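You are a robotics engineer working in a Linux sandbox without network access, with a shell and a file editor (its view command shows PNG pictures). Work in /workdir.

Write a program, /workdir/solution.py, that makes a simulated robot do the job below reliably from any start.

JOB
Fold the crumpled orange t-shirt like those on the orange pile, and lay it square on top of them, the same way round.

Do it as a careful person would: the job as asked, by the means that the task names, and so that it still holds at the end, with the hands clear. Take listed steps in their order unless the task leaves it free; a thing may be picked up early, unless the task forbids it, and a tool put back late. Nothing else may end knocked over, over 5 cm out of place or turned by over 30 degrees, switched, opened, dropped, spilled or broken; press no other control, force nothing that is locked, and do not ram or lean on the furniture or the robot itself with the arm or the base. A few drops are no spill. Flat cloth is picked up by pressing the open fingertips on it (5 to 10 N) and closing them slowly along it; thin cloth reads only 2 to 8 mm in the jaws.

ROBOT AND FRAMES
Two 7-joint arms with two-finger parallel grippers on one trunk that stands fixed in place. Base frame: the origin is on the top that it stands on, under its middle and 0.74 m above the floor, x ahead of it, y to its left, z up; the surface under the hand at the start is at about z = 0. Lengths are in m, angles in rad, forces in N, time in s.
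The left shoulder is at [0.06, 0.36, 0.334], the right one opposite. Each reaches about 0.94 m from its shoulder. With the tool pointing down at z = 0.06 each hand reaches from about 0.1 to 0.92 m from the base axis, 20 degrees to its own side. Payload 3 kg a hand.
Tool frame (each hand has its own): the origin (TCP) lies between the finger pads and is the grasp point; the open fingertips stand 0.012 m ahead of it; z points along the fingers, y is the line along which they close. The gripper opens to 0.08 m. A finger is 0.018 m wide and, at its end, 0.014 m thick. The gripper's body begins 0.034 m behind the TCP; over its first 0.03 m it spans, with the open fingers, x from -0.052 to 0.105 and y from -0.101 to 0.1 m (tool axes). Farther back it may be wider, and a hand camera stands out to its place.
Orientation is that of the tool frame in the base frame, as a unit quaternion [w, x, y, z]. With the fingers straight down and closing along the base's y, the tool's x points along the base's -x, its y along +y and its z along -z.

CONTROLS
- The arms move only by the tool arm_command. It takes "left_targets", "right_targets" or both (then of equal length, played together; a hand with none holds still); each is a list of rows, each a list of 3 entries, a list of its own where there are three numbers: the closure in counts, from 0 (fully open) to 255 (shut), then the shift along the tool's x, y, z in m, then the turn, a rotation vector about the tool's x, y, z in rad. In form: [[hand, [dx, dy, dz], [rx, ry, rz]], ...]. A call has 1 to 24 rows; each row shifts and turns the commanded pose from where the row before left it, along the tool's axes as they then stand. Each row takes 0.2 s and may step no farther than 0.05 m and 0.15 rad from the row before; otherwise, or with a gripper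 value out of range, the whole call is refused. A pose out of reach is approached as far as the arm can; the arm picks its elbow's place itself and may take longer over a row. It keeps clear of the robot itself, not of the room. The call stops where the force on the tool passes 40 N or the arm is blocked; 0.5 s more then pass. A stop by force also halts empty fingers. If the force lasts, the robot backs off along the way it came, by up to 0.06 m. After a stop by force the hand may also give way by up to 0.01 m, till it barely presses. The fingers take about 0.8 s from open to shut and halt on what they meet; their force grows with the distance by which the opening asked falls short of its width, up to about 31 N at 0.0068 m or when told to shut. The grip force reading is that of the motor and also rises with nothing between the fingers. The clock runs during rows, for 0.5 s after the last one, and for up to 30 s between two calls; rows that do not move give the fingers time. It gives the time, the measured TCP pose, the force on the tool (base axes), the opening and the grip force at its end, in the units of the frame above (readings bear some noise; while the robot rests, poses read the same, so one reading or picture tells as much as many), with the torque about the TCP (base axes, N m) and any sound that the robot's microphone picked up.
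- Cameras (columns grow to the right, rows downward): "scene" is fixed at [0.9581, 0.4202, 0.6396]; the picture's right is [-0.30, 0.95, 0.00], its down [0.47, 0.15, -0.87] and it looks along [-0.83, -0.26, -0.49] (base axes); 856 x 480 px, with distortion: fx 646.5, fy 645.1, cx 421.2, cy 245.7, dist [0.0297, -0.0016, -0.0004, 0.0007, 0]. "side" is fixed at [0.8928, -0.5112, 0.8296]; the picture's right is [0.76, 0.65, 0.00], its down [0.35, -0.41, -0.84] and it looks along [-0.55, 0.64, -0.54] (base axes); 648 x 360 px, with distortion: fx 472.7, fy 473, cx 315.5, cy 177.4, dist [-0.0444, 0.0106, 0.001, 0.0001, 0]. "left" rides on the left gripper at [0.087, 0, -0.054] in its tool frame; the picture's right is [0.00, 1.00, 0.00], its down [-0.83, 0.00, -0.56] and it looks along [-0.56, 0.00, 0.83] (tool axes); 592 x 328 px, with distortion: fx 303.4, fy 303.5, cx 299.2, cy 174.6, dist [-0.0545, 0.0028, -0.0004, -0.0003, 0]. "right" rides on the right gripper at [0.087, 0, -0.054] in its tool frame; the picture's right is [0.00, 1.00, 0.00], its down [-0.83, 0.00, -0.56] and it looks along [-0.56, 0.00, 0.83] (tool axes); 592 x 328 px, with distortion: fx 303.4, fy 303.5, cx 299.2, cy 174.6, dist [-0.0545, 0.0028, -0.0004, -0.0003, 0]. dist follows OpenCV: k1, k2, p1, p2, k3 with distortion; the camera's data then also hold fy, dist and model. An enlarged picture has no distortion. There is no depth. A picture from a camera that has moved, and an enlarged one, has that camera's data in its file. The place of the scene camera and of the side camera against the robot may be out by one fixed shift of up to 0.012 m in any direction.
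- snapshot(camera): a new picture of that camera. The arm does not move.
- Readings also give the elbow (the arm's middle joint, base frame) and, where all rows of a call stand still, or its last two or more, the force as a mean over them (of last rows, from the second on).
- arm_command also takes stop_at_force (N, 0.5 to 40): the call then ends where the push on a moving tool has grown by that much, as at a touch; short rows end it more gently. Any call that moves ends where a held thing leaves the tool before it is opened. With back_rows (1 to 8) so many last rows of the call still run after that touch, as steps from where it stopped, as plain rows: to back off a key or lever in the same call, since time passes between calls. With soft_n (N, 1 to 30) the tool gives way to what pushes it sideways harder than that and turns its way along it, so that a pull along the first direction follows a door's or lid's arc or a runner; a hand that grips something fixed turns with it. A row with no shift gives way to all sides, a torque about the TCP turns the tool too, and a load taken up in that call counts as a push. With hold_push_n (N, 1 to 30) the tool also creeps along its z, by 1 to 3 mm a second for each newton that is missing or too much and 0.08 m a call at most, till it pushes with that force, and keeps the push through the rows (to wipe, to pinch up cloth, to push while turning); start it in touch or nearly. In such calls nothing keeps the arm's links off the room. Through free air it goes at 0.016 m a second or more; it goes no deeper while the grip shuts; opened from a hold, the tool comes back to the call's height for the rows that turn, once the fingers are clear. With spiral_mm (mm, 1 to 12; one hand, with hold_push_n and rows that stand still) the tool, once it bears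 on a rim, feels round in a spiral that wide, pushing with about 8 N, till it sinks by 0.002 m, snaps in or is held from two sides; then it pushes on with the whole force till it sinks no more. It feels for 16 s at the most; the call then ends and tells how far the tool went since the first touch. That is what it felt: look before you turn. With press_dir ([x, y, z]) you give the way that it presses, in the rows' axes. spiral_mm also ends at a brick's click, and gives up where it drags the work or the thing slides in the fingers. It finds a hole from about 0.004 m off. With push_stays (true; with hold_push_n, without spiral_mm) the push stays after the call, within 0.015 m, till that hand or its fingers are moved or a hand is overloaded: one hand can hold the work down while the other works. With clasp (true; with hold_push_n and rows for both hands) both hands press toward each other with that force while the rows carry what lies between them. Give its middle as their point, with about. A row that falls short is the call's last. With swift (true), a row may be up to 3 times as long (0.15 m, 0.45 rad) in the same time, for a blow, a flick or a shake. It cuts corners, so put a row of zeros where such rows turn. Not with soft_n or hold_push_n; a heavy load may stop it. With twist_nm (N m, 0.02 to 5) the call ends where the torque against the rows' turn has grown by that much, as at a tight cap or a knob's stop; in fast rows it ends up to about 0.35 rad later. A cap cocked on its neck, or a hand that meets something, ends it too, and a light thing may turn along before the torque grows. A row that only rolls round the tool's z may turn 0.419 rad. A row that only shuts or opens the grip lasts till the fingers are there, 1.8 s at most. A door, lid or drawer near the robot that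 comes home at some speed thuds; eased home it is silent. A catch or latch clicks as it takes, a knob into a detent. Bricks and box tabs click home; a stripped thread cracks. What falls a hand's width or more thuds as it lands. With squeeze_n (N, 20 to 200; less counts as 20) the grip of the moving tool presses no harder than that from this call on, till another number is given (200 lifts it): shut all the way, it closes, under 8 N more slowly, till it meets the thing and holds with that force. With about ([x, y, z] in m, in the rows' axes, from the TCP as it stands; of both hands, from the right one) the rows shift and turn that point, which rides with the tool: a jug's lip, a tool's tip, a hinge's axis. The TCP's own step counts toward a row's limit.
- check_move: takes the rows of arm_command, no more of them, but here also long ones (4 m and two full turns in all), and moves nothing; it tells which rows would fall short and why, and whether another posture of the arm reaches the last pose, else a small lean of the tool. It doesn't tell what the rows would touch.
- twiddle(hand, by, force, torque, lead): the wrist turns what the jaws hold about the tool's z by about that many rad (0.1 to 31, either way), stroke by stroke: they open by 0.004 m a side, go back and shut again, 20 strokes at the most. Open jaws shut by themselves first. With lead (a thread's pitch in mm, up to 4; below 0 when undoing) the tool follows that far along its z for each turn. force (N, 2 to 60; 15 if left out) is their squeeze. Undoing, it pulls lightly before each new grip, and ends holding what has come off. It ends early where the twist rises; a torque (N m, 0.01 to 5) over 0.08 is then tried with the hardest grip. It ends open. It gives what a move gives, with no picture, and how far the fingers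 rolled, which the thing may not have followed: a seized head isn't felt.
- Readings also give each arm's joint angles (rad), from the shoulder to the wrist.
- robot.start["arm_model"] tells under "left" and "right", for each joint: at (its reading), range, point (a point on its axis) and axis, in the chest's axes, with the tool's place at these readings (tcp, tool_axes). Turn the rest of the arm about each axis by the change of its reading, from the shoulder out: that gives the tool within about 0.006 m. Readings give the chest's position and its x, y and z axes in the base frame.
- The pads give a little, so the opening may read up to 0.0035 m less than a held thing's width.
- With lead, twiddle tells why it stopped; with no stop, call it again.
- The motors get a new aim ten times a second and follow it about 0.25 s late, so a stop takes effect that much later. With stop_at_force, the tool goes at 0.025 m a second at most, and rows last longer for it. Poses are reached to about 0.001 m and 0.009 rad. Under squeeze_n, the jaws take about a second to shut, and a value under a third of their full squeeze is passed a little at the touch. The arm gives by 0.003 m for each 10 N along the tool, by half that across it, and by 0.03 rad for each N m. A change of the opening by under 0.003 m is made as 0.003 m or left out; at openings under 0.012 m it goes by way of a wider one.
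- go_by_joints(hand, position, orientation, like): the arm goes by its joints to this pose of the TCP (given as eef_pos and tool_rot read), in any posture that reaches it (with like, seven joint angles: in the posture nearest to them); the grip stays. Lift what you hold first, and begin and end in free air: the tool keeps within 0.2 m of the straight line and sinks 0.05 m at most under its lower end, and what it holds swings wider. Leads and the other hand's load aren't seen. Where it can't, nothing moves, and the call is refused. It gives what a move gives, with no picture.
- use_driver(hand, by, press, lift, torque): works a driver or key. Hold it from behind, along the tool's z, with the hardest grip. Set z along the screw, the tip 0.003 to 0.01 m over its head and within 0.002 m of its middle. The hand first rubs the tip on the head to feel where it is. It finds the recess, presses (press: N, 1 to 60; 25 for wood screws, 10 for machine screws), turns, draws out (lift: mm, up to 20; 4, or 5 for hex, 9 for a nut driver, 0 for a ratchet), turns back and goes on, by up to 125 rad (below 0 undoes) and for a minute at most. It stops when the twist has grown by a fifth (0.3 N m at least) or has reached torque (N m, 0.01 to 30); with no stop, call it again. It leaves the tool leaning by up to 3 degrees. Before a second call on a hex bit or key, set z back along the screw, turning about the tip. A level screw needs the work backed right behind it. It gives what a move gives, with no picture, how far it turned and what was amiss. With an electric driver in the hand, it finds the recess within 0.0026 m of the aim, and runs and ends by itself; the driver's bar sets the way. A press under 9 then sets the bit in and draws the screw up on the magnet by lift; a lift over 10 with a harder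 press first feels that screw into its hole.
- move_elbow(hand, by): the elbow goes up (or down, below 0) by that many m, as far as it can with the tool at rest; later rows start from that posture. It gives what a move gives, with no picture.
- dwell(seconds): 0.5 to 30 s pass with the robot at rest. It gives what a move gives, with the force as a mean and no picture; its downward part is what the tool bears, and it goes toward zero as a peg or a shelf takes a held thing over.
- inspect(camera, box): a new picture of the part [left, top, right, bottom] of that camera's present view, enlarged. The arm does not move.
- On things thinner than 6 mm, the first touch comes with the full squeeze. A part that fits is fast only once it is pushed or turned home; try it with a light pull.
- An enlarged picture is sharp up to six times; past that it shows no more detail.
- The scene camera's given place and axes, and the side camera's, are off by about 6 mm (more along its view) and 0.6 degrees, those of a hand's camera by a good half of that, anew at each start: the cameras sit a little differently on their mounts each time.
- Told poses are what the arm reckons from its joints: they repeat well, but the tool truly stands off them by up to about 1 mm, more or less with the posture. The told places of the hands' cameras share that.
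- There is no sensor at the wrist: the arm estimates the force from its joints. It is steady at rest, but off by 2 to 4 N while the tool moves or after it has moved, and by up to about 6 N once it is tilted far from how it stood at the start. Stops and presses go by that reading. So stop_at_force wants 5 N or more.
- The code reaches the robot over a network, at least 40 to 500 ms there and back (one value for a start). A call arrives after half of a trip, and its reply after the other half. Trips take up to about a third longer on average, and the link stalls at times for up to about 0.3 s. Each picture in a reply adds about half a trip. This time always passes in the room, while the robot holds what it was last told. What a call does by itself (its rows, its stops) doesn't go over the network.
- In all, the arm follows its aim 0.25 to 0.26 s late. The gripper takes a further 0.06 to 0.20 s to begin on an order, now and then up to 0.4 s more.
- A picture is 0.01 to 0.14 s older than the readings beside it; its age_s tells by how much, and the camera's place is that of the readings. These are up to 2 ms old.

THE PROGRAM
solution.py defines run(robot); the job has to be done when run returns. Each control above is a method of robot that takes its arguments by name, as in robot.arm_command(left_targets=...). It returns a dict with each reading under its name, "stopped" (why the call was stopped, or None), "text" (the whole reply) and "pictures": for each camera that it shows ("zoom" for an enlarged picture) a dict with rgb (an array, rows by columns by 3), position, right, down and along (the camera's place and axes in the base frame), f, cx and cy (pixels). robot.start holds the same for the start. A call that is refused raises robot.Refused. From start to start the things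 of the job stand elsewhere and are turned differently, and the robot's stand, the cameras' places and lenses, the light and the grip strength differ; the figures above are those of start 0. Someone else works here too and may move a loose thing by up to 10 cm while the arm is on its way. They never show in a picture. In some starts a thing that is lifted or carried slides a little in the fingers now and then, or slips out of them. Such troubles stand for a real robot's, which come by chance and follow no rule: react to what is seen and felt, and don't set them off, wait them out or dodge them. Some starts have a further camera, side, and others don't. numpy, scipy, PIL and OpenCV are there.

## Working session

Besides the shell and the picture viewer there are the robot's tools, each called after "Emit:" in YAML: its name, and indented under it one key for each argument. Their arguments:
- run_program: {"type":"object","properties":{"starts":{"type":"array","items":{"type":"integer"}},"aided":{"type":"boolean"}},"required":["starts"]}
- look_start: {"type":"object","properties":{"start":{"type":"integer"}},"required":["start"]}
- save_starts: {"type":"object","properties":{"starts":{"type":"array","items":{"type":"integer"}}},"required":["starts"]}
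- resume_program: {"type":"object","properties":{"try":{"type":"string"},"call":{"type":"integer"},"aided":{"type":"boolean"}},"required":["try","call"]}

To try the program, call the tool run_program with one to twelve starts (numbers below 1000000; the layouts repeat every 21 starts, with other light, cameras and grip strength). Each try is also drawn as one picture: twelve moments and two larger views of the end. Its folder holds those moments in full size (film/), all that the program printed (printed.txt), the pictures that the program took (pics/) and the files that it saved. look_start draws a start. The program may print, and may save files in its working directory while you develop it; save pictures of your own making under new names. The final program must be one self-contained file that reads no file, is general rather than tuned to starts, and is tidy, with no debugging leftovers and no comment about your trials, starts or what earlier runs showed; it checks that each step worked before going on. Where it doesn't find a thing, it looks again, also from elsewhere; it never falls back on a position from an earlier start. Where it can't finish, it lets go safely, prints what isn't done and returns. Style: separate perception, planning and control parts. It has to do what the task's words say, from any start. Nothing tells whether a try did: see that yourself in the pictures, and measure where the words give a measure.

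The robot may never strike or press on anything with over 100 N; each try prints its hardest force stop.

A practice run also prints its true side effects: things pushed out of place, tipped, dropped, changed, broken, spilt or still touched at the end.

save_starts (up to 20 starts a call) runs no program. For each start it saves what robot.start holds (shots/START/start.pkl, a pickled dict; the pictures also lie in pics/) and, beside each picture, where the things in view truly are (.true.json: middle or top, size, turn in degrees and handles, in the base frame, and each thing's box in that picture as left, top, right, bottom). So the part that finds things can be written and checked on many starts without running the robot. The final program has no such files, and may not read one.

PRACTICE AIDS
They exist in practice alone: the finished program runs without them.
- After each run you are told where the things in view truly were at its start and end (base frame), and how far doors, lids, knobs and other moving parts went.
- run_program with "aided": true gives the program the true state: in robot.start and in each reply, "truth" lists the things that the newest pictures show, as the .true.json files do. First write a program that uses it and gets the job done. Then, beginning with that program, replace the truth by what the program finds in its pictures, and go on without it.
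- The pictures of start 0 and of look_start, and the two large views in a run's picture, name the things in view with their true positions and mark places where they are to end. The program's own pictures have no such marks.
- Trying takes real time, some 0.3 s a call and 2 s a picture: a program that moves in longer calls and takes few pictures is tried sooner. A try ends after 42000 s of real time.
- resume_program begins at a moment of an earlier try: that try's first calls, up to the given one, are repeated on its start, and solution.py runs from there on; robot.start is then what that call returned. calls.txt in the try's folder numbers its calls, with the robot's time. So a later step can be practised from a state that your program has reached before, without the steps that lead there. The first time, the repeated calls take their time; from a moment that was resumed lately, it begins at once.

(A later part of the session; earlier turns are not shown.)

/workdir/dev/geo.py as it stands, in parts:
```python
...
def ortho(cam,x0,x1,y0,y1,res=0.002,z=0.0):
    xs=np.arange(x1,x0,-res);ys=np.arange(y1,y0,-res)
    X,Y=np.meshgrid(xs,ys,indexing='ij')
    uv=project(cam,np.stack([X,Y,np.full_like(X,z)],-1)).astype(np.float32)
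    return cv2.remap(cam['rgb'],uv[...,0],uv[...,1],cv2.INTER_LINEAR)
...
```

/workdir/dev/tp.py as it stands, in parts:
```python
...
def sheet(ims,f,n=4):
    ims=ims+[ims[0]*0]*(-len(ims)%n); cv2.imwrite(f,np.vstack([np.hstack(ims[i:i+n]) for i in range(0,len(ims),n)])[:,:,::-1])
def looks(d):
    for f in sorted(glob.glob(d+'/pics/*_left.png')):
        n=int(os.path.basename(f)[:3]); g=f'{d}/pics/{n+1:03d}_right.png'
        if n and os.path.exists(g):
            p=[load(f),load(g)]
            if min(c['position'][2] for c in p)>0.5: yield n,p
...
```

```bash
cd /workdir; for s in 3 12 0 1 4 11; do echo "=== $s"; grep -vE "^        |_send|settle|picture after|survey" runs/009_start$s/log.txt | cut -c1-260 | head -70; done
```

```text
=== 3
   fit ok cost 0.0 n=12 T=4 worst [0.0, 0.0, 0.0, 0.0, 0.0, 0.0] at leg 0.5 cpu 0.1
variant (7, 7) 2 0.05
>> untangle t=1.6
>> trail t=1.6
   fit ok cost 0.0 n=30 T=31 worst [0.0, 0.0, 0.0, 0.0, 0.0, 0.0, 0.0, 0.0] at leg 7.2 cpu 0.3
   trail length 0.412 tail [0.368, -0.217] cpu 1.0
>> trail t=27.0
   fit ok cost 0.1 n=30 T=28 worst [0.0, 0.0, 0.0, 0.0, 0.0, 0.0, 0.0, 0.0] at leg 10.0 cpu 0.4
   trail length 0.415 tail [0.35, -0.216] cpu 1.2
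>> trail t=46.9
   fit ok cost 0.2 n=30 T=30 worst [0.0, 0.0, 0.0, 0.0, 0.0, 0.0, 0.0, 0.0] at leg 2.8 cpu 0.5
   trail length 0.520 tail [0.381, -0.105] cpu 1.2
   spread {'left': [0.381, -0.105]} (Hold(span=0.55, depth=0.3, leftmost=0.3, drift=0.0),) cpu 0.0
   fit ok cost 0.0 n=64 T=50 worst [0.0, 0.0, 0.0, 0.0, 0.0, 0.0, 0.0, 0.0] at leg 8.0 cpu 0.7
   stretch short by 0.019 span 0.546 cpu 0.1
   __init__ area 0.72 open 0 misfit 3.5 uneven 118 left -1 teal 0.0000 lie [0.28, -0.03, 4.64, 1.63, 0.34, 0.02, -0.0, -0.02] [('h', 1, [0.256, -0.19], 1.9), ('h', -1, [0.31, 0.134], 0.9), ('s', 1, [0.608, -0.316], 0.1), ('s', -1, [0.62, 0.214], 0.0)] cpu 0.9
>> lay_again t=92.7
   spread {'left': [0.319, 0.114], 'right': [0.274, -0.178]} (Hold(span=0.312, depth=0.45, leftmost=0.27, drift=0.0),) cpu 0.0
   fit ok cost 3.4 n=76 T=38 worst [0.4, 0.0, 0.0, 0.0, 0.0, 0.0, 0.0, 0.0] at leg 12.0 cpu 1.0
   stretch short by 0.000 span 0.312 cpu 0.0
   __init__ area 0.85 open 1 misfit 14.7 uneven 26 left -1 teal 0.0000 lie [0.22, 0.0, 4.76, 0.0, 1.0, 0.03, 0.0, 0.0] [('h', 1, [0.226, -0.164], 0.2), ('h', -1, [0.23, 0.166], 0.7), ('s', 1, [0.586, -0.18], 9.1), ('s', -1, [0.556, 0.22], 9.3)] cpu 0.3
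>> fold_side t=113.9
   fit ok cost 4.2 n=60 T=23 worst [0.0, 0.8, 0.0, 0.0, 0.0, 0.0, 0.0, 1.2] at leg 10.8 cpu 0.4
   fit ok cost 1.6 n=60 T=29 worst [0.3, 0.0, 0.0, 0.0, 0.0, 0.0, 0.0, 0.0] at leg 3.0 cpu 0.6
   fold_side aim [0.103, 0.103] got [0.091, 0.088] cpu 2.0
>> fold_side t=142.9
   fit ok cost 5.8 n=60 T=25 worst [0.8, 0.2, 0.1, 0.0, 0.1, 0.0, 0.1, 0.1] at leg 5.0 cpu 0.9
   fit ok cost 0.0 n=60 T=23 worst [0.0, 0.0, 0.0, 0.0, 0.0, 0.0, 0.0, 0.0] at leg 10.8 cpu 0.3
   fold_side aim [0.111, 0.113] got [0.145, 0.115] cpu 1.9
>> measure t=166.7
   measure [0.448, 0.03] -2.1 [0.43, 0.212] out 0.019 cpu 0.0
>> fold_in_half t=166.7
   fit ok cost 0.2 n=60 T=31 worst [0.1, 0.0, 0.0, 0.0, 0.0, 0.0, 0.0, 0.0] at leg 3.0 cpu 0.4
>> measure t=186.9
   measure [0.585, 0.018] -31.9 [0.237, 0.27] out 0.018 cpu 0.0
>> place t=186.9
   fit ok cost 7.7 n=78 T=37 worst [0.1, 0.0, 0.5, 0.0, 0.0, 0.0, 0.0, 0.0] at leg 2.0 cpu 2.8
=== 12
   fit ok cost 0.0 n=12 T=4 worst [0.0, 0.0, 0.0, 0.0, 0.0, 0.0] at leg 0.5 cpu 0.1
variant (7, 8) -4 0.05
>> untangle t=1.7
>> trail t=1.7
   fit ok cost 0.1 n=30 T=29 worst [0.0, 0.0, 0.0, 0.0, 0.0, 0.0, 0.0, 0.0] at leg 0.5 cpu 0.2
   trail length 0.470 tail [0.418, -0.147] cpu 0.9
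>> trail t=22.3
   fit ok cost 0.1 n=30 T=28 worst [0.0, 0.0, 0.0, 0.0, 0.0, 0.0, 0.0, 0.0] at leg 7.2 cpu 0.3
   trail length 0.511 tail [0.452, -0.106] cpu 1.0
   spread {'left': [0.452, -0.106]} (Hold(span=0.55, depth=0.3, leftmost=0.3, drift=0.0),) cpu 0.0
   fit ok cost 0.0 n=64 T=50 worst [0.0, 0.0, 0.0, 0.0, 0.0, 0.0, 0.0, 0.0] at leg 8.0 cpu 1.0
   stretch short by 0.000 span 0.550 cpu 0.2
   __init__ area 0.69 open 0 misfit 1.4 uneven 55 left -1 teal 0.0023 lie [0.52, -0.13, 5.46, 0.91, 0.12, -0.0, 0.01, 0.11] [('h', 1, [0.63, -0.258], 0.6), ('h', -1, [0.316, 0.03], 22.6), ('s', 1, [0.304, -0.114], 0.9), ('s', -1, [0.608, 0.312], 0.1)] cpu 1.3
>> lay_again t=64.5
   spread {'left': [0.599, 0.292], 'right': [0.321, -0.101]} (Hold(span=0.47, depth=0.353, leftmost=0.27, drift=0.0),) cpu 0.0
   fit ok cost 0.0 n=76 T=36 worst [0.0, 0.0, 0.0, 0.0, 0.0, 0.0, 0.0, 0.0] at leg 3.0 cpu 0.8
   stretch short by 0.000 span 0.470 cpu 0.0
   __init__ area 0.72 open 0 misfit 3.6 uneven 105 left 0 teal 0.0000 lie [0.33, -0.0, 4.7, 1.58, 0.34, 0.03, -0.0, -0.0] [('h', 1, [0.306, -0.172], 0.4), ('h', -1, [0.336, 0.152], 4.8), ('s', 1, [0.662, -0.258], 0.2), ('s', -1, [0.668, 0.252], 0.2)] cpu 0.6
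>> lay_again t=88.4
   spread {'left': [0.66, 0.231], 'right': [0.655, -0.237]} (Hold(span=0.47, depth=0.353, leftmost=0.27, drift=0.0),) cpu 0.0
   fit ok cost 0.0 n=76 T=30 worst [0.0, 0.0, 0.0, 0.0, 0.0, 0.0, 0.0, 0.0] at leg 0.3 cpu 1.5
   stretch short by 0.000 span 0.470 cpu 0.0
   __init__ area 0.74 open 0 misfit 3.1 uneven 96 left -1 teal 0.0000 lie [0.32, -0.01, 4.74, 1.55, 0.35, 0.03, -0.01, -0.01] [('h', 1, [0.308, -0.178], 0.8), ('h', -1, [0.316, 0.15], 2.6), ('s', 1, [0.668, -0.256], 0.0), ('s', -1, [0.67, 0.264], 0.0)] cpu 0.8
>> lay_again t=110.0
   spread {'left': [0.334, 0.137], 'right': [0.326, -0.165]} (Hold(span=0.312, depth=0.45, leftmost=0.27, drift=0.0),) cpu 0.0
   fit ok cost 1.6 n=76 T=38 worst [0.2, 0.2, 0.0, 0.0, 0.0, 0.0, 0.0, 0.0] at leg 13.0 cpu 1.6
   stretch short by 0.021 span 0.306 cpu 0.0
   __init__ area 0.91 open 1 misfit 9.6 uneven 25 left -1 teal 0.0000 lie [0.23, 0.01, 4.72, 0.0, 1.0, 0.03, 0.0, 0.0] [('h', 1, [0.228, -0.148], 1.3), ('h', -1, [0.234, 0.172], 0.3), ('s', 1, [0.538, -0.2], 8.4), ('s', -1, [0.542, 0.23], 8.9)] cpu 0.2
>> fold_side t=136.4
   fit ok cost 0.2 n=60 T=23 worst [0.0, 0.0, 0.1, 0.0, 0.0, 0.0, 0.0, 0.0] at leg 10.8 cpu 0.5
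   fit ok cost 3.1 n=60 T=29 worst [0.5, 0.0, 0.0, 0.0, 0.0, 0.0, 0.0, 0.0] at leg 3.0 cpu 0.4
   fold_side aim [0.103, 0.103] got [0.118, 0.081] cpu 1.7
>> fold_side t=163.2
   fit ok cost 6.0 n=60 T=29 worst [0.8, 0.0, 0.7, 0.0, 0.0, 0.0, 0.0, 0.1] at leg 3.0 cpu 1.7
   fit ok cost 0.1 n=60 T=23 worst [0.0, 0.0, 0.0, 0.0, 0.0, 0.0, 0.0, 0.0] at leg 12.0 cpu 0.5
   fold_side aim [0.093, 0.117] got [0.097, 0.127] cpu 3.1
>> measure t=190.2
   measure [0.461, 0.021] 5.4 [0.455, 0.207] out 0.013 cpu 0.0
>> fold_in_half t=190.2
   fit ok cost 0.0 n=60 T=31 worst [0.0, 0.0, 0.0, 0.0, 0.0, 0.0, 0.0, 0.0] at leg 8.0 cpu 0.2
>> measure t=210.1
   measure [0.599, 0.036] 4.5 [0.237, 0.233] out 0.014 cpu 0.0
>> place t=210.1
   fit ok cost 0.0 n=45 T=33 worst [0.0, 0.0, 0.0, 0.0, 0.0, 0.0, 0.0, 0.0] at leg 0.5 cpu 1.2
=== 0
   fit ok cost 0.0 n=12 T=4 worst [0.0, 0.0, 0.0, 0.0, 0.0, 0.0] at leg 0.5 cpu 0.1
variant (6, 10) -4 0.04
>> untangle t=4.5
>> trail t=4.5
   fit ok cost 0.0 n=30 T=30 worst [0.0, 0.0, 0.0, 0.0, 0.0, 0.0, 0.0, 0.0] at leg 7.2 cpu 0.4
   trail length 0.445 tail [0.391, -0.173] cpu 1.0
>> trail t=26.4
   fit ok cost 0.1 n=30 T=28 worst [0.0, 0.0, 0.0, 0.0, 0.0, 0.0, 0.0, 0.0] at leg 10.0 cpu 0.4
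   trail length 0.399 tail [0.399, -0.219] cpu 1.0
>> trail t=42.2
   fit ok cost 0.1 n=30 T=28 worst [0.0, 0.1, 0.0, 0.0, 0.0, 0.0, 0.0, 0.0] at leg 7.2 cpu 0.5
   trail length 0.465 tail [0.447, -0.152] cpu 1.2
   spread {'left': [0.447, -0.152]} (Hold(span=0.55, depth=0.3, leftmost=0.3, drift=0.0),) cpu 0.0
   fit ok cost 0.0 n=64 T=49 worst [0.0, 0.0, 0.0, 0.0, 0.0, 0.0, 0.0, 0.0] at leg 8.0 cpu 1.5
   stretch short by 0.070 span 0.495 cpu 0.1
>> untangle t=91.6
>> trail t=91.6
   fit ok cost 0.1 n=30 T=28 worst [0.0, 0.1, 0.0, 0.0, 0.0, 0.0, 0.0, 0.0] at leg 7.2 cpu 0.3
   trail length 0.479 tail [0.505, -0.149] cpu 0.7
>> trail t=110.4
   fit ok cost 0.4 n=30 T=28 worst [0.0, 0.0, 0.0, 0.0, 0.0, 0.0, 0.0, 0.0] at leg 1.0 cpu 0.2
   trail length 0.396 tail [0.413, -0.221] cpu 0.6
>> trail t=130.1
   fit ok cost 0.5 n=30 T=28 worst [0.0, 0.1, 0.0, 0.0, 0.0, 0.0, 0.0, 0.0] at leg 4.0 cpu 0.3
   trail length 0.351 tail [0.434, -0.267] cpu 0.8
>> trail t=151.4
   fit ok cost 0.7 n=30 T=29 worst [0.0, 0.2, 0.0, 0.0, 0.0, 0.0, 0.0, 0.0] at leg 4.0 cpu 0.5
   trail length 0.368 tail [0.504, -0.268] cpu 0.9
   spread {'left': [0.504, -0.268]} (Hold(span=0.55, depth=0.3, leftmost=0.3, drift=0.0),) cpu 0.0
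   fit ok cost 0.3 n=64 T=45 worst [0.1, 0.0, 0.1, 0.0, 0.0, 0.0, 0.0, 0.0] at leg 11.0 cpu 1.0
   stretch short by 0.086 span 0.479 cpu 0.1
   __init__ area 0.40 open 0 misfit 4.3 uneven 33 left 0 teal 0.0000 lie [0.75, -0.2, 0.32, -0.26, -0.11, 0.12, 0.01, -0.08] [('h', 1, [0.516, -0.194], 2.4), ('h', -1, [0.596, -0.236], 0.6), ('s', 1, [0.476, 0.174], 29.3), ('s', -1, [0.382, 0.046], 0.8)] cpu 0
>> lay_again t=198.9
   spread {'left': [0.528, -0.182], 'right': [0.604, -0.221]} (Hold(span=0.312, depth=0.45, leftmost=0.27, drift=0.0),) cpu 0.0
   fit ok cost 47.4 n=76 T=41 worst [0.4, 0.5, 1.2, 0.0, 0.0, 0.0, 0.0, 0.0] at leg 5.3 cpu 4.4
   stretch short by 0.179 span 0.148 cpu 0.0
   fit ok cost 42.9 n=12 T=8 worst [0.0, 2.1, 1.6, 0.0, 0.0, 0.0, 0.0, 0.0] at leg 0.2 cpu 0.1
   fit NONE cost 38.0 n=12 T=7 worst [0.0, 0.0, 5.5, 0.0, 0.0, 0.0, 0.0, 0.0] at leg 0.3 cpu 0.1
=== 1
   fit ok cost 0.0 n=12 T=4 worst [0.0, 0.0, 0.0, 0.0, 0.0, 0.0] at leg 0.5 cpu 0.1
variant (7, 9) 2 0.05
>> untangle t=1.8
>> trail t=1.8
   fit ok cost 0.1 n=30 T=28 worst [0.0, 0.0, 0.0, 0.0, 0.0, 0.0, 0.0, 0.0] at leg 10.0 cpu 0.4
   trail length 0.453 tail [0.4, -0.165] cpu 0.9
>> trail t=21.0
   fit ok cost 0.1 n=30 T=28 worst [0.0, 0.0, 0.0, 0.0, 0.0, 0.0, 0.0, 0.0] at leg 10.0 cpu 0.4
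   trail length 0.361 tail [0.346, -0.271] cpu 0.9
>> trail t=37.9
   fit ok cost 3.2 n=30 T=29 worst [0.8, 0.4, 0.0, 0.0, 0.0, 0.0, 0.0, 0.0] at leg 4.0 cpu 0.5
   trail length 0.421 tail [0.376, -0.199] cpu 1.2
>> trail t=55.5
   fit ok cost 0.1 n=30 T=28 worst [0.0, 0.0, 0.0, 0.0, 0.0, 0.0, 0.0, 0.0] at leg 10.0 cpu 0.9
   trail length 0.514 tail [0.376, -0.105] cpu 1.5
   spread {'left': [0.376, -0.105]} (Hold(span=0.55, depth=0.3, leftmost=0.3, drift=0.0),) cpu 0.0
   fit ok cost 0.0 n=64 T=44 worst [0.0, 0.0, 0.0, 0.0, 0.0, 0.0, 0.0, 0.0] at leg 8.0 cpu 1.2
   stretch short by 0.000 span 0.550 cpu 0.1
   __init__ area 0.67 open 0 misfit 2.7 uneven 72 left 0 teal 0.0000 lie [0.53, -0.15, 5.45, 0.83, 0.08, 0.04, 0.02, -0.02] [('h', 1, [0.618, -0.286], 0.1), ('h', -1, [0.31, 0.02], 26.9), ('s', 1, [0.276, -0.124], 0.4), ('s', -1, [0.624, 0.28], 0.2)] cpu 0.8
>> lay_again t=108.6
   spread {'left': [0.295, -0.112], 'right': [0.606, -0.267]} (Hold(span=0.33, depth=0.49, leftmost=0.24, drift=-0.1),) cpu 0.0
   fit ok cost 1.3 n=88 T=39 worst [0.0, 0.5, 0.0, 0.0, 0.0, 0.0, 0.0, 0.0] at leg 2.0 cpu 2.1
   stretch short by 0.000 span 0.330 cpu 0.0
   __init__ area 0.78 open 0 misfit 11.5 uneven 130 left -1 teal 0.0033 lie [0.53, 0.02, 5.01, 1.46, 0.13, -0.0, 0.0, 0.0] [('h', 1, [0.59, -0.154], 25.2), ('h', -1, [0.468, 0.242], 12.5), ('s', 1, [0.45, -0.214], 5.3), ('s', -1, [0.468, 0.242], 7.5)] cpu 1.0
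>> lay_again t=133.3
>> untangle t=133.3
>> trail t=133.3
   fit ok cost 0.1 n=30 T=31 worst [0.0, 0.0, 0.0, 0.0, 0.0, 0.0, 0.0, 0.0] at leg 7.2 cpu 0.4
   trail length 0.525 tail [0.46, -0.094] cpu 0.8
>> trail t=154.3
   fit ok cost 0.1 n=30 T=27 worst [0.0, 0.0, 0.0, 0.0, 0.0, 0.0, 0.0, 0.0] at leg 10.0 cpu 0.2
   trail length 0.500 tail [0.392, -0.119] cpu 0.6
   spread {'left': [0.392, -0.119]} (Hold(span=0.55, depth=0.3, leftmost=0.3, drift=0.0),) cpu 0.0
   fit ok cost 0.0 n=64 T=51 worst [0.0, 0.0, 0.0, 0.0, 0.0, 0.0, 0.0, 0.0] at leg 8.0 cpu 1.0
   stretch short by 0.031 span 0.534 cpu 0.1
   __init__ area 0.71 open 0 misfit 2.7 uneven 134 left 1 teal 0.0010 lie [0.29, 0.0, 4.64, 1.65, 0.33, 0.0, -0.01, 0.07] [('h', 1, [0.278, -0.162], 4.0), ('h', -1, [0.316, 0.166], 2.3), ('s', 1, [0.604, -0.28], 0.1), ('s', -1, [0.606, 0.256], 0.1)] cpu 1.0
>> lay_again t=207.9
   spread {'left': [0.599, 0.235], 'right': [0.329, 0.148]} (Hold(span=0.33, depth=0.49, leftmost=0.24, drift=-0.1),) cpu 0.0
   fit ok cost 0.9 n=88 T=39 worst [0.1, 0.0, 0.0, 0.0, 0.0, 0.0, 0.0, 0.0] at leg 4.0 cpu 1.9
   stretch short by 0.020 span 0.325 cpu 0.0
=== 4
   fit ok cost 0.0 n=12 T=6 worst [0.0, 0.0, 0.0, 0.0, 0.0, 0.0] at leg 0.3 cpu 0.1
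variant (6, 6) 2 0.04
>> untangle t=2.0
>> trail t=2.0
   fit ok cost 3.3 n=30 T=31 worst [1.3, 0.9, 0.0, 0.0, 0.0, 0.0, 0.0, 0.0] at leg 4.0 cpu 0.2
   trail length 0.466 tail [0.377, -0.217] cpu 0.8
>> trail t=20.2
   fit ok cost 0.0 n=30 T=28 worst [0.0, 0.0, 0.0, 0.0, 0.0, 0.0, 0.0, 0.0] at leg 2.3 cpu 0.4
   trail length 0.486 tail [0.472, -0.196] cpu 0.9
>> trail t=36.6
   fit ok cost 0.1 n=30 T=28 worst [0.0, 0.0, 0.0, 0.0, 0.0, 0.0, 0.0, 0.0] at leg 7.2 cpu 0.4
   trail length 0.481 tail [0.416, -0.199] cpu 1.0
   spread {'left': [0.416, -0.199]} (Hold(span=0.55, depth=0.3, leftmost=0.3, drift=0.0),) cpu 0.0
   fit ok cost 0.1 n=64 T=51 worst [0.0, 0.0, 0.0, 0.0, 0.0, 0.0, 0.0, 0.0] at leg 8.0 cpu 0.8
   stretch short by 0.019 span 0.546 cpu 0.1
   __init__ area 0.46 open 0 misfit 7.1 uneven 38 left 0 teal 0.0000 lie [0.54, 0.06, 3.88, 2.43, 0.07, 0.11, -0.02, -0.03] [('h', 1, [0.424, -0.002], 12.7), ('h', -1, [0.606, 0.154], 1.5), ('s', 1, [0.574, -0.356], 11.4), ('s', -1, [0.32, -0.016], 1.9)] cpu 1
>> lay_again t=76.3
   spread {'left': [0.607, 0.137], 'right': [0.334, -0.025]} (Hold(span=0.33, depth=0.49, leftmost=0.24, drift=0.1),) cpu 0.0
   fit ok cost 0.0 n=88 T=39 worst [0.0, 0.0, 0.0, 0.0, 0.0, 0.0, 0.0, 0.0] at leg 0.3 cpu 2.4
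   stretch short by 0.000 span 0.330 cpu 0.0
   __init__ area 0.69 open 0 misfit 12.5 uneven 59 left -1 teal 0.0034 lie [0.65, -0.23, 1.98, 2.53, 0.07, -0.0, 0.04, 0.35] [('h', 1, [0.622, -0.092], 17.4), ('h', -1, [0.666, -0.298], 17.2), ('s', 1, [0.238, -0.076], 2.3), ('s', -1, [0.658, 0.05], 0.8)] cpu 
>> lay_again t=104.5
>> untangle t=104.5
>> trail t=104.5
   fit NONE cost 280.5 n=30 T=31 worst [3.8, 1.4, 0.0, 0.0, 0.0, 0.0, 0.0, 2.8] at leg 4.0 cpu 0.6
   fit NONE cost 222.2 n=30 T=30 worst [0.0, 0.0, 0.0, 0.0, 0.0, 0.0, 0.0, 2.8] at leg 1.0 cpu 0.4
   fit NONE cost 215.6 n=30 T=29 worst [0.3, 0.3, 0.0, 0.0, 0.0, 0.0, 0.0, 2.8] at leg 1.0 cpu 0.4
   fit NONE cost 206.7 n=30 T=28 worst [0.0, 0.0, 0.0, 0.0, 0.0, 0.0, 0.0, 2.8] at leg 1.0 cpu 0.3
   fit NONE cost 233.3 n=30 T=31 worst [0.4, 0.0, 0.0, 0.0, 0.0, 0.0, 0.0, 2.8] at leg 1.0 cpu 0.5
   fit NONE cost 238.1 n=30 T=32 worst [0.0, 0.9, 0.0, 0.0, 0.0, 0.0, 0.0, 2.8] at leg 1.0 cpu 0.7
   fit NONE cost 221.9 n=30 T=30 worst [0.0, 0.0, 0.0, 0.0, 0.0, 0.0, 0.0, 2.8] at leg 1.0 cpu 0.3
   __init__ area 0.69 open 0 misfit 12.6 uneven 58 left -1 teal 0.0034 lie [0.65, -0.23, 1.97, 2.51, 0.08, -0.0, 0.04, 0.31] [('h', 1, [0.622, -0.088], 18.0), ('h', -1, [0.666, -0.296], 17.5), ('s', 1, [0.238, -0.076], 2.0), ('s', -1, [0.658, 0.05], 0.8)] cpu 
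>> lay_again t=104.5
>> untangle t=104.5
>> trail t=104.5
   fit NONE cost 209.7 n=30 T=30 worst [0.0, 1.9, 0.0, 0.0, 0.0, 0.0, 0.0, 2.7] at leg 1.0 cpu 0.4
   fit NONE cost 200.2 n=30 T=29 worst [0.3, 0.3, 0.0, 0.0, 0.0, 0.0, 0.0, 2.7] at leg 1.0 cpu 0.5
   fit NONE cost 191.9 n=30 T=28 worst [0.0, 0.1, 0.0, 0.0, 0.0, 0.0, 0.0, 2.7] at leg 1.0 cpu 0.3
   fit NONE cost 221.4 n=30 T=31 worst [0.5, 1.3, 0.0, 0.0, 0.0, 0.0, 0.0, 2.7] at leg 1.0 cpu 0.5
   fit NONE cost 223.8 n=30 T=32 worst [0.2, 0.0, 0.0, 0.0, 0.0, 0.0, 0.0, 2.7] at leg 1.0 cpu 0.5
   fit NONE cost 206.0 n=30 T=30 worst [0.0, 0.0, 0.0, 0.0, 0.0, 0.0, 0.0, 2.7] at leg 1.0 cpu 0.3
   fit NONE cost 292.3 n=30 T=31 worst [3.7, 4.2, 0.0, 0.0, 0.0, 0.0, 0.0, 2.7] at leg 5.3 cpu 0.5
   __init__ area 0.69 open 0 misfit 12.2 uneven 55 left -1 teal 0.0034 lie [0.65, -0.25, 1.94, 2.56, 0.06, 0.01, 0.05, 0.39] [('h', 1, [0.62, -0.096], 33.3), ('h', -1, [0.666, -0.296], 25.3), ('s', 1, [0.238, -0.076], 2.3), ('s', -1, [0.658, 0.05], 0.8)] cpu 0
>> lay_again t=104.5
>> untangle t=104.5
>> trail t=104.5
   fit NONE cost 206.0 n=30 T=30 worst [0.0, 0.0, 0.0, 0.0, 0.0, 0.0, 0.0, 2.7] at leg 1.0 cpu 0.2
   fit NONE cost 265.3 n=30 T=31 worst [3.8, 0.8, 0.0, 0.0, 0.0, 0.0, 0.0, 2.7] at leg 4.0 cpu 0.6
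   fit NONE cost 209.8 n=30 T=30 worst [0.0, 1.9, 0.0, 0.0, 0.0, 0.0, 0.0, 2.7] at leg 1.0 cpu 0.4
   fit NONE cost 200.2 n=30 T=29 worst [0.3, 0.3, 0.0, 0.0, 0.0, 0.0, 0.0, 2.7] at leg 1.0 cpu 0.3
   fit NONE cost 191.9 n=30 T=28 worst [0.0, 0.0, 0.0, 0.0, 0.0, 0.0, 0.0, 2.7] at leg 1.0 cpu 0.3
   fit NONE cost 217.4 n=30 T=31 worst [0.1, 0.2, 0.0, 0.0, 0.0, 0.0, 0.0, 2.7] at leg 1.0 cpu 0.4
   fit NONE cost 223.9 n=30 T=32 worst [0.3, 0.1, 0.0, 0.0, 0.0, 0.0, 0.0, 2.7] at leg 1.0 cpu 0.4
   __init__ area 0.69 open 0 misfit 12.3 uneven 57 left -1 teal 0.0034 lie [0.65, -0.24, 1.98, 2.54, 0.07, 0.0, 0.05, 0.37] [('h', 1, [0.622, -0.088], 18.1), ('h', -1, [0.666, -0.296], 17.3), ('s', 1, [0.24, -0.13], 19.5), ('s', -1, [0.658, 0.05], 0.8)] cpu 1.
>> lay_again t=104.5
>> untangle t=104.5
>> trail t=104.5
   fit NONE cost 267.3 n=30 T=31 worst [3.6, 1.0, 0.0, 0.0, 0.0, 0.0, 0.0, 2.7] at leg 4.0 cpu 0.8
   fit NONE cost 212.6 n=30 T=30 worst [0.3, 0.4, 0.0, 0.0, 0.0, 0.0, 0.0, 2.7] at leg 1.0 cpu 0.5
   fit NONE cost 200.2 n=30 T=29 worst [0.3, 0.3, 0.0, 0.0, 0.0, 0.0, 0.0, 2.7] at leg 1.0 cpu 0.6
   fit NONE cost 191.9 n=30 T=28 worst [0.0, 0.0, 0.0, 0.0, 0.0, 0.0, 0.0, 2.7] at leg 1.0 cpu 0.5
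   fit NONE cost 217.5 n=30 T=31 worst [0.1, 0.1, 0.0, 0.0, 0.0, 0.0, 0.0, 2.7] at leg 1.0 cpu 0.6
   fit NONE cost 223.8 n=30 T=32 worst [0.2, 0.0, 0.0, 0.0, 0.0, 0.0, 0.0, 2.7] at leg 1.0 cpu 0.4
   fit NONE cost 206.0 n=30 T=30 worst [0.0, 0.0, 0.0, 0.0, 0.0, 0.0, 0.0, 2.7] at leg 1.0 cpu 0.3
   __init__ area 0.69 open 0 misfit 12.6 uneven 56 left -1 teal 0.0034 lie [0.63, -0.23, 2.18, 2.37, 0.07, 0.02, 0.05, 0.25] [('h', 1, [0.616, -0.11], 23.7), ('h', -1, [0.666, -0.296], 17.0), ('s', 1, [0.242, -0.198], 4.3), ('s', -1, [0.658, 0.05], 0.7)] cpu 0
>> lay_again t=104.5
>> untangle t=104.5
>> trail t=104.5
   fit NONE cost 209.9 n=30 T=30 worst [0.0, 1.9, 0.0, 0.0, 0.0, 0.0, 0.0, 2.7] at leg 1.0 cpu 0.4
   fit NONE cost 200.2 n=30 T=29 worst [0.3, 0.3, 0.0, 0.0, 0.0, 0.0, 0.0, 2.7] at leg 1.0 cpu 0.4
=== 11
   fit ok cost 0.0 n=12 T=4 worst [0.0, 0.0, 0.0, 0.0, 0.0, 0.0] at leg 0.5 cpu 0.1
variant (6, 6) 2 0.04
>> untangle t=1.7
>> trail t=1.7
   fit ok cost 87.8 n=30 T=29 worst [0.3, 0.2, 0.0, 0.0, 0.0, 0.0, 0.0, 1.7] at leg 1.0 cpu 0.5
   trail length 0.455 tail [0.402, -0.235] cpu 1.1
>> trail t=20.9
   fit ok cost 114.3 n=30 T=28 worst [0.0, 0.1, 0.0, 0.0, 0.0, 0.0, 0.0, 2.0] at leg 1.0 cpu 0.6
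   trail length 0.462 tail [0.426, -0.226] cpu 1.1
>> trail t=37.8
   fit ok cost 113.8 n=30 T=28 worst [0.0, 0.1, 0.0, 0.0, 0.0, 0.0, 0.0, 2.0] at leg 1.0 cpu 0.4
   trail length 0.475 tail [0.383, -0.217] cpu 1.1
   spread {'left': [0.383, -0.217]} (Hold(span=0.55, depth=0.3, leftmost=0.3, drift=0.0),) cpu 0.0
   fit ok cost 4.4 n=64 T=51 worst [0.0, 0.0, 0.0, 0.0, 0.0, 0.0, 0.0, 1.4] at leg 0.2 cpu 0.9
   stretch short by 0.130 span 0.435 cpu 0.1
   __init__ area 0.58 open 0 misfit 5.6 uneven 46 left 1 teal 0.0000 lie [0.55, 0.08, 3.73, 2.51, 0.05, 0.06, 0.03, 0.12] [('h', 1, [0.366, -0.016], 3.2), ('h', -1, [0.604, 0.134], 1.3), ('s', 1, [0.52, -0.358], 33.1), ('s', -1, [0.294, -0.028], 0.4)] cpu 1.1
>> lay_again t=74.3
   spread {'left': [0.599, 0.118], 'right': [0.308, -0.038]} (Hold(span=0.33, depth=0.49, leftmost=0.24, drift=0.1),) cpu 0.0
   fit ok cost 0.0 n=88 T=39 worst [0.0, 0.0, 0.0, 0.0, 0.0, 0.0, 0.0, 0.0] at leg 8.0 cpu 1.0
   stretch short by 0.000 span 0.330 cpu 0.0
   __init__ area 0.71 open 0 misfit 12.1 uneven 159 left -1 teal 0.0033 lie [0.54, -0.21, 2.55, 2.03, 0.12, -0.0, -0.03, -0.05] [('h', 1, [0.33, -0.07], 21.1), ('h', -1, [0.676, -0.324], 0.5), ('s', 1, [0.238, -0.188], 10.2), ('s', -1, [0.66, -0.02], 3.6)] cpu
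>> lay_again t=99.8
>> untangle t=99.8
>> trail t=99.8
   fit NONE cost 226.5 n=30 T=30 worst [0.0, 0.0, 0.0, 0.0, 0.0, 0.0, 0.0, 2.8] at leg 1.0 cpu 0.3
   fit NONE cost 231.2 n=30 T=30 worst [0.1, 0.4, 0.0, 0.0, 0.0, 0.0, 0.0, 2.8] at leg 1.0 cpu 0.5
   fit NONE cost 214.1 n=30 T=28 worst [1.4, 0.0, 0.0, 0.0, 0.0, 0.0, 0.0, 2.8] at leg 1.0 cpu 0.4
   fit NONE cost 243.8 n=30 T=31 worst [0.4, 0.0, 0.0, 0.0, 0.0, 0.0, 0.0, 2.8] at leg 1.0 cpu 0.7
   fit NONE cost 229.9 n=30 T=29 worst [2.4, 1.0, 0.0, 0.0, 0.0, 0.0, 0.0, 2.8] at leg 1.0 cpu 0.4
   fit NONE cost 215.5 n=30 T=28 worst [0.0, 0.4, 0.0, 0.0, 0.0, 0.0, 0.0, 2.8] at leg 1.0 cpu 0.5
   fit NONE cost 226.5 n=30 T=30 worst [0.0, 0.0, 0.0, 0.0, 0.0, 0.0, 0.0, 2.8] at leg 1.0 cpu 0.5
   __init__ area 0.71 open 0 misfit 12.0 uneven 158 left -1 teal 0.0033 lie [0.54, -0.2, 2.57, 2.02, 0.12, -0.0, -0.03, -0.06] [('h', 1, [0.33, -0.07], 21.1), ('h', -1, [0.676, -0.326], 0.8), ('s', 1, [0.238, -0.188], 10.7), ('s', -1, [0.66, -0.02], 3.8)] cpu 
>> lay_again t=99.8
>> untangle t=99.8
>> trail t=99.8
   fit NONE cost 222.6 n=30 T=29 worst [1.5, 0.4, 0.0, 0.0, 0.0, 0.0, 0.0, 2.8] at leg 1.0 cpu 0.2
   fit NONE cost 230.2 n=30 T=30 worst [0.4, 0.0, 0.0, 0.0, 0.0, 0.0, 0.0, 2.8] at leg 1.0 cpu 0.4
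   fit NONE cost 245.2 n=30 T=31 worst [1.4, 1.7, 0.0, 0.0, 0.0, 0.0, 0.0, 2.8] at leg 1.0 cpu 0.6
   fit NONE cost 229.8 n=30 T=29 worst [2.4, 1.0, 0.0, 0.0, 0.0, 0.0, 0.0, 2.8] at leg 1.0 cpu 0.4
   fit NONE cost 216.3 n=30 T=28 worst [0.5, 0.6, 0.0, 0.0, 0.0, 0.0, 0.0, 2.8] at leg 1.0 cpu 0.4
   fit NONE cost 226.5 n=30 T=30 worst [0.0, 0.0, 0.0, 0.0, 0.0, 0.0, 0.0, 2.8] at leg 1.0 cpu 0.3
   fit NONE cost 226.5 n=30 T=30 worst [0.0, 0.0, 0.0, 0.0, 0.0, 0.0, 0.0, 2.8] at leg 1.0 cpu 0.3
   __init__ area 0.71 open 0 misfit 12.1 uneven 159 left -1 teal 0.0033 lie [0.54, -0.2, 2.58, 2.01, 0.12, -0.0, -0.03, -0.07] [('h', 1, [0.33, -0.07], 20.6), ('h', -1, [0.676, -0.326], 1.0), ('s', 1, [0.238, -0.188], 10.9), ('s', -1, [0.66, -0.02], 3.1)] cpu 
>> lay_again t=99.8
>> untangle t=99.8
>> trail t=99.8
   fit NONE cost 226.5 n=30 T=30 worst [0.0, 0.0, 0.0, 0.0, 0.0, 0.0, 0.0, 2.8] at leg 1.0 cpu 0.3
   fit NONE cost 226.5 n=30 T=30 worst [0.0, 0.0, 0.0, 0.0, 0.0, 0.0, 0.0, 2.8] at leg 1.0 cpu 0.2
   fit NONE cost 231.1 n=30 T=30 worst [0.1, 0.5, 0.0, 0.0, 0.0, 0.0, 0.0, 2.8] at leg 1.0 cpu 0.3
   fit NONE cost 212.9 n=30 T=28 worst [0.8, 0.0, 0.0, 0.0, 0.0, 0.0, 0.0, 2.8] at leg 1.0 cpu 0.3
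   fit NONE cost 245.4 n=30 T=31 worst [1.4, 1.8, 0.0, 0.0, 0.0, 0.0, 0.0, 2.8] at leg 1.0 cpu 0.6
   fit NONE cost 229.3 n=30 T=29 worst [2.4, 1.0, 0.0, 0.0, 0.0, 0.0, 0.0, 2.8] at leg 1.0 cpu 0.3
   fit NONE cost 216.3 n=30 T=28 worst [0.5, 0.6, 0.0, 0.0, 0.0, 0.0, 0.0, 2.8] at leg 1.0 cpu 0.3
   __init__ area 0.71 open 0 misfit 12.0 uneven 157 left -1 teal 0.0032 lie [0.55, -0.21, 2.56, 2.05, 0.11, -0.0, -0.02, -0.02] [('h', 1, [0.33, -0.07], 22.2), ('h', -1, [0.676, -0.324], 0.5), ('s', 1, [0.236, -0.182], 10.6), ('s', -1, [0.66, -0.02], 3.6)] cpu
>> lay_again t=99.8
>> untangle t=99.8
>> trail t=99.8
   fit NONE cost 226.5 n=30 T=30 worst [0.0, 0.0, 0.0, 0.0, 0.0, 0.0, 0.0, 2.8] at leg 1.0 cpu 0.2
   fit NONE cost 222.6 n=30 T=29 worst [1.5, 0.4, 0.0, 0.0, 0.0, 0.0, 0.0, 2.8] at leg 1.0 cpu 0.2
   fit NONE cost 230.5 n=30 T=30 worst [0.3, 0.3, 0.0, 0.0, 0.0, 0.0, 0.0, 2.8] at leg 1.0 cpu 0.3
   fit NONE cost 246.1 n=30 T=31 worst [1.3, 2.0, 0.0, 0.0, 0.0, 0.0, 0.0, 2.8] at leg 1.0 cpu 0.5
   fit NONE cost 229.8 n=30 T=29 worst [2.4, 1.0, 0.0, 0.0, 0.0, 0.0, 0.0, 2.8] at leg 1.0 cpu 0.3
   fit NONE cost 216.3 n=30 T=28 worst [0.5, 0.6, 0.0, 0.0, 0.0, 0.0, 0.0, 2.8] at leg 1.0 cpu 0.3
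   fit NONE cost 226.5 n=30 T=30 worst [0.0, 0.0, 0.0, 0.0, 0.0, 0.0, 0.0, 2.8] at leg 1.0 cpu 0.3
   __init__ area 0.71 open 0 misfit 12.1 uneven 159 left -1 teal 0.0033 lie [0.54, -0.2, 2.6, 2.01, 0.12, -0.0, -0.03, -0.08] [('h', 1, [0.33, -0.07], 20.7), ('h', -1, [0.676, -0.324], 1.2), ('s', 1, [0.238, -0.188], 10.7), ('s', -1, [0.66, -0.02], 3.7)] cpu 0
>> lay_again t=99.8
>> untangle t=99.8
>> trail t=99.8
   fit NONE cost 230.5 n=30 T=30 worst [0.1, 0.3, 0.0, 0.0, 0.0, 0.0, 0.0, 2.8] at leg 1.0 cpu 0.4
   fit NONE cost 214.3 n=30 T=28 worst [1.4, 0.1, 0.0, 0.0, 0.0, 0.0, 0.0, 2.8] at leg 1.0 cpu 0.3
```

View /workdir/runs/009_start3/film.png

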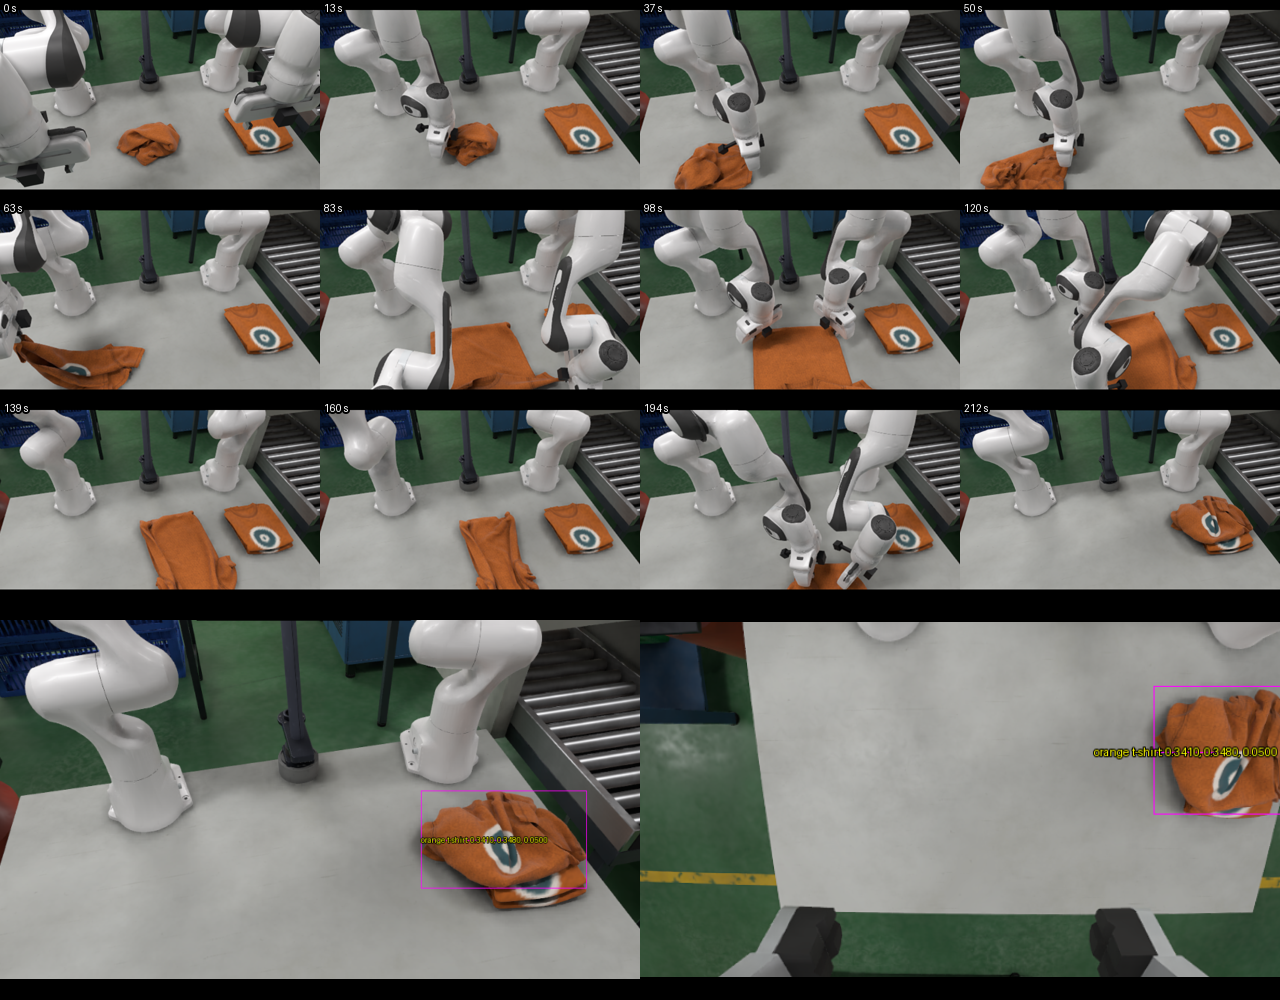

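```bash
cd /workdir; cat dev/tp.py dev/sheet.py; ls runs/009_start3/pics | grep png | tr '\n' ' '; echo; ls runs/009_start12/pics | grep png | tr '\n' ' '; echo; cat runs/009_start3/calls.txt | cut -c1-110 | tail -50
```

```text
import sys,glob,os,re,time; sys.path.insert(0,'/workdir/dev')
import geo
exec(open('/workdir/src/a_head.py').read()+open('/workdir/src/b_percept.py').read())
def load(f):
    c=geo.load(f); return {k:(np.array(v) if isinstance(v,list) else v) for k,v in c.items()}
BOX=(0.06,0.76,-0.45,0.45)
def px(p,box=BOX): return (int((box[3]-p[1])/0.002),int((box[1]-p[0])/0.002))
def draw(pics,S=None,pile=None,box=BOX,label=''):
    A,B=geo.ortho(pics[0],*box,res=0.002,z=.005),geo.ortho(pics[1],*box,res=0.002,z=.005); w=A.shape[1]//2; im=np.ascontiguousarray(np.hstack([A[:,:w],B[:,w:]]))
    if pile is not None: cv2.polylines(im,[np.array([px(pile.point(a*pile.size[0]/2,b*pile.size[1]/2),box) for a,b in((1,1),(1,-1),(-1,-1),(-1,1))])],True,(0,255,255),1)
    if S is not None:
        cv2.polylines(im,[np.array([px(p,box) for p in creased(S.lie,SHIRT.samples(300))])],True,(0,0,255),1)
        for name in('hem','sleeve'):
            for sg in(1,-1):
                c=S.corner(name,sg); col=(0,255,0) if c.doubt<5 else (255,0,0); cv2.circle(im,px(c.point,box),4,col,1); cv2.putText(im,name[0]+('?' if not S.left else 'L' if sg==S.left else 'R'),px(c.point-c.inward*.03,box),0,.45,col,1)
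        label+=' mis %.1f un %.0f loss %.0f A %.2f'%(S.misfit*1e3,S.unevenness()*1e3,S.lie[5]*1e3,S.region.area/SHIRT.area)
    cv2.putText(im,label,(4,14),0,0.45,(255,255,255),1); return im
def sheet(ims,f,n=4):
    ims=ims+[ims[0]*0]*(-len(ims)%n); cv2.imwrite(f,np.vstack([np.hstack(ims[i:i+n]) for i in range(0,len(ims),n)])[:,:,::-1])
def looks(d):
    for f in sorted(glob.glob(d+'/pics/*_left.png')):
        n=int(os.path.basename(f)[:3]); g=f'{d}/pics/{n+1:03d}_right.png'
        if n and os.path.exists(g):
            p=[load(f),load(g)]
            if min(c['position'][2] for c in p)>0.5: yield n,p
if __name__=='__main__':
    ims=[]
    for d in sys.argv[2:]:
        pile=None
        for n,pics in looks(d):
            t=time.time(); v=View(pics); r=find_pile(v); pile=r[0] if r else pile; t1=time.time()
            sh=find_shirt(v,pile or Box(np.array([.35,.6]),0,np.array([.25,.25]))); t2=time.time(); S=Shirt(*sh) if sh else None
            print(d[-8:],n,r and (r[0].centre.round(3),round(np.degrees(r[0].angle),1),r[0].size.round(3)),'%.2f %.2f %.2f'%(t1-t,t2-t1,time.time()-t2))
            if sh and sh[0].area>.035 or not sh: ims.append(draw(pics,S,pile,label=f'{d.split("start")[-1][-3:]}/{n}'))
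    sheet(ims,sys.argv[1])
import sys,glob,cv2,numpy as np,os
def sheet(files,out='/workdir/pics/o.png',w=444,cols=4):
    ims=[]
    for f in files:
        i=cv2.resize(cv2.imread(f),(w,int(w*0.555)),interpolation=cv2.INTER_AREA); p=f.split('/'); cv2.putText(i,p[-3].split('start')[-1]+':'+p[-1][:-4],(3,14),0,.5,(0,255,255),1); ims.append(i)
    ims+=[ims[0]*0]*(-len(ims)%cols); cv2.imwrite(out,np.vstack([np.hstack(ims[i:i+cols]) for i in range(0,len(ims),cols)]))
if __name__=='__main__':
    sheet([f for d in sys.argv[1:] for f in sorted(glob.glob(d+'/pics/*.png')) if not f.split('/')[-1].startswith('000')])
000_left.png 000_right.png 000_scene.png 000_side.png 002_left.png 003_right.png 011_left.png 020_left.png 029_left.png 042_left.png 043_right.png 053_left.png 054_right.png 065_left.png 066_right.png 076_left.png 077_right.png 086_left.png 087_right.png 096_left.png 097_right.png 
000_left.png 000_right.png 000_scene.png 000_side.png 002_left.png 003_right.png 011_left.png 020_left.png 030_left.png 031_right.png 041_left.png 042_right.png 052_left.png 053_right.png 063_left.png 064_right.png 074_left.png 075_right.png 084_left.png 085_right.png 093_left.png 094_right.png 103_left.png 104_right.png 
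23 72.2 s arm_command
24 77.5 s arm_command
25 83.1 s arm_command
26 84.5 s arm_command
27 87.7 s arm_command
28 92.7 s go_by_joints
29 92.9 s snapshot
30 93.2 s snapshot
31 98.5 s arm_command
32 100.5 s arm_command
33 103.1 s arm_command
34 104.5 s arm_command
35 110.2 s arm_command
36 113.9 s arm_command
37 114.1 s snapshot
38 114.4 s snapshot
39 120.3 s arm_command
40 126.8 s arm_command
41 129.1 s arm_command
42 130.4 s arm_command
43 139.0 s arm_command
44 141.2 s go_by_joints
45 142.9 s go_by_joints
46 143.1 s snapshot
47 143.4 s snapshot
48 148.2 s arm_command
49 151.5 s arm_command
50 153.0 s arm_command
51 154.3 s arm_command
52 160.1 s arm_command
53 161.7 s go_by_joints
54 166.7 s go_by_joints
55 166.8 s snapshot
56 167.1 s snapshot
57 170.8 s arm_command
58 177.3 s arm_command
59 179.4 s arm_command
60 181.5 s arm_command
61 184.7 s arm_command
62 186.9 s go_by_joints
63 187.2 s snapshot
64 187.5 s snapshot
65 193.7 s arm_command
66 196.7 s arm_command
67 199.4 s arm_command
68 204.9 s arm_command
69 207.0 s arm_command
70 211.8 s arm_command
71 211.9 s snapshot
72 212.2 s snapshot
```

```bash
cd /workdir; cat > dev/ov.py <<'EOF'
import sys; sys.path.insert(0,'/workdir/dev')
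from tp import *
def ov(pics,box,res=0.0015,label=''):
    A,B=geo.ortho(pics[0],*box,res=res,z=.008),geo.ortho(pics[1],*box,res=res,z=.008); w=int((box[3]-0.0)/res); im=np.ascontiguousarray(np.hstack([A[:,:w],B[:,w:]]))
    im=np.clip(im*1.25,0,255).astype(np.uint8)
    for x in np.arange(.1,.8,.1):
        for y in np.arange(-.4,.8,.1): cv2.circle(im,(int((box[3]-y)/res),int((box[1]-x)/res)),1,(0,255,255),-1)
    cv2.putText(im,label,(4,14),0,0.5,(255,255,255),1); return im
if __name__=='__main__':
    ims=[]; box=eval(sys.argv[2])
    for a in sys.argv[3:]:
        d,_,sel=a.partition(':'); L=list(looks(d))
        for n,p in eval('L[%s]'%sel.replace('_',':')) if sel else L: ims.append(ov(p,box,label=f'{d.split("start")[-1][-3:]}/{n}'))
    sheet(ims,sys.argv[1],n=min(4,len(ims)) if len(ims)!=6 else 3)
EOF
python3 dev/ov.py pics/o.png "(.15,.78,-.33,.33)" runs/009_start3:1_6 runs/009_start12:1_8
```

```text
(no output)
```

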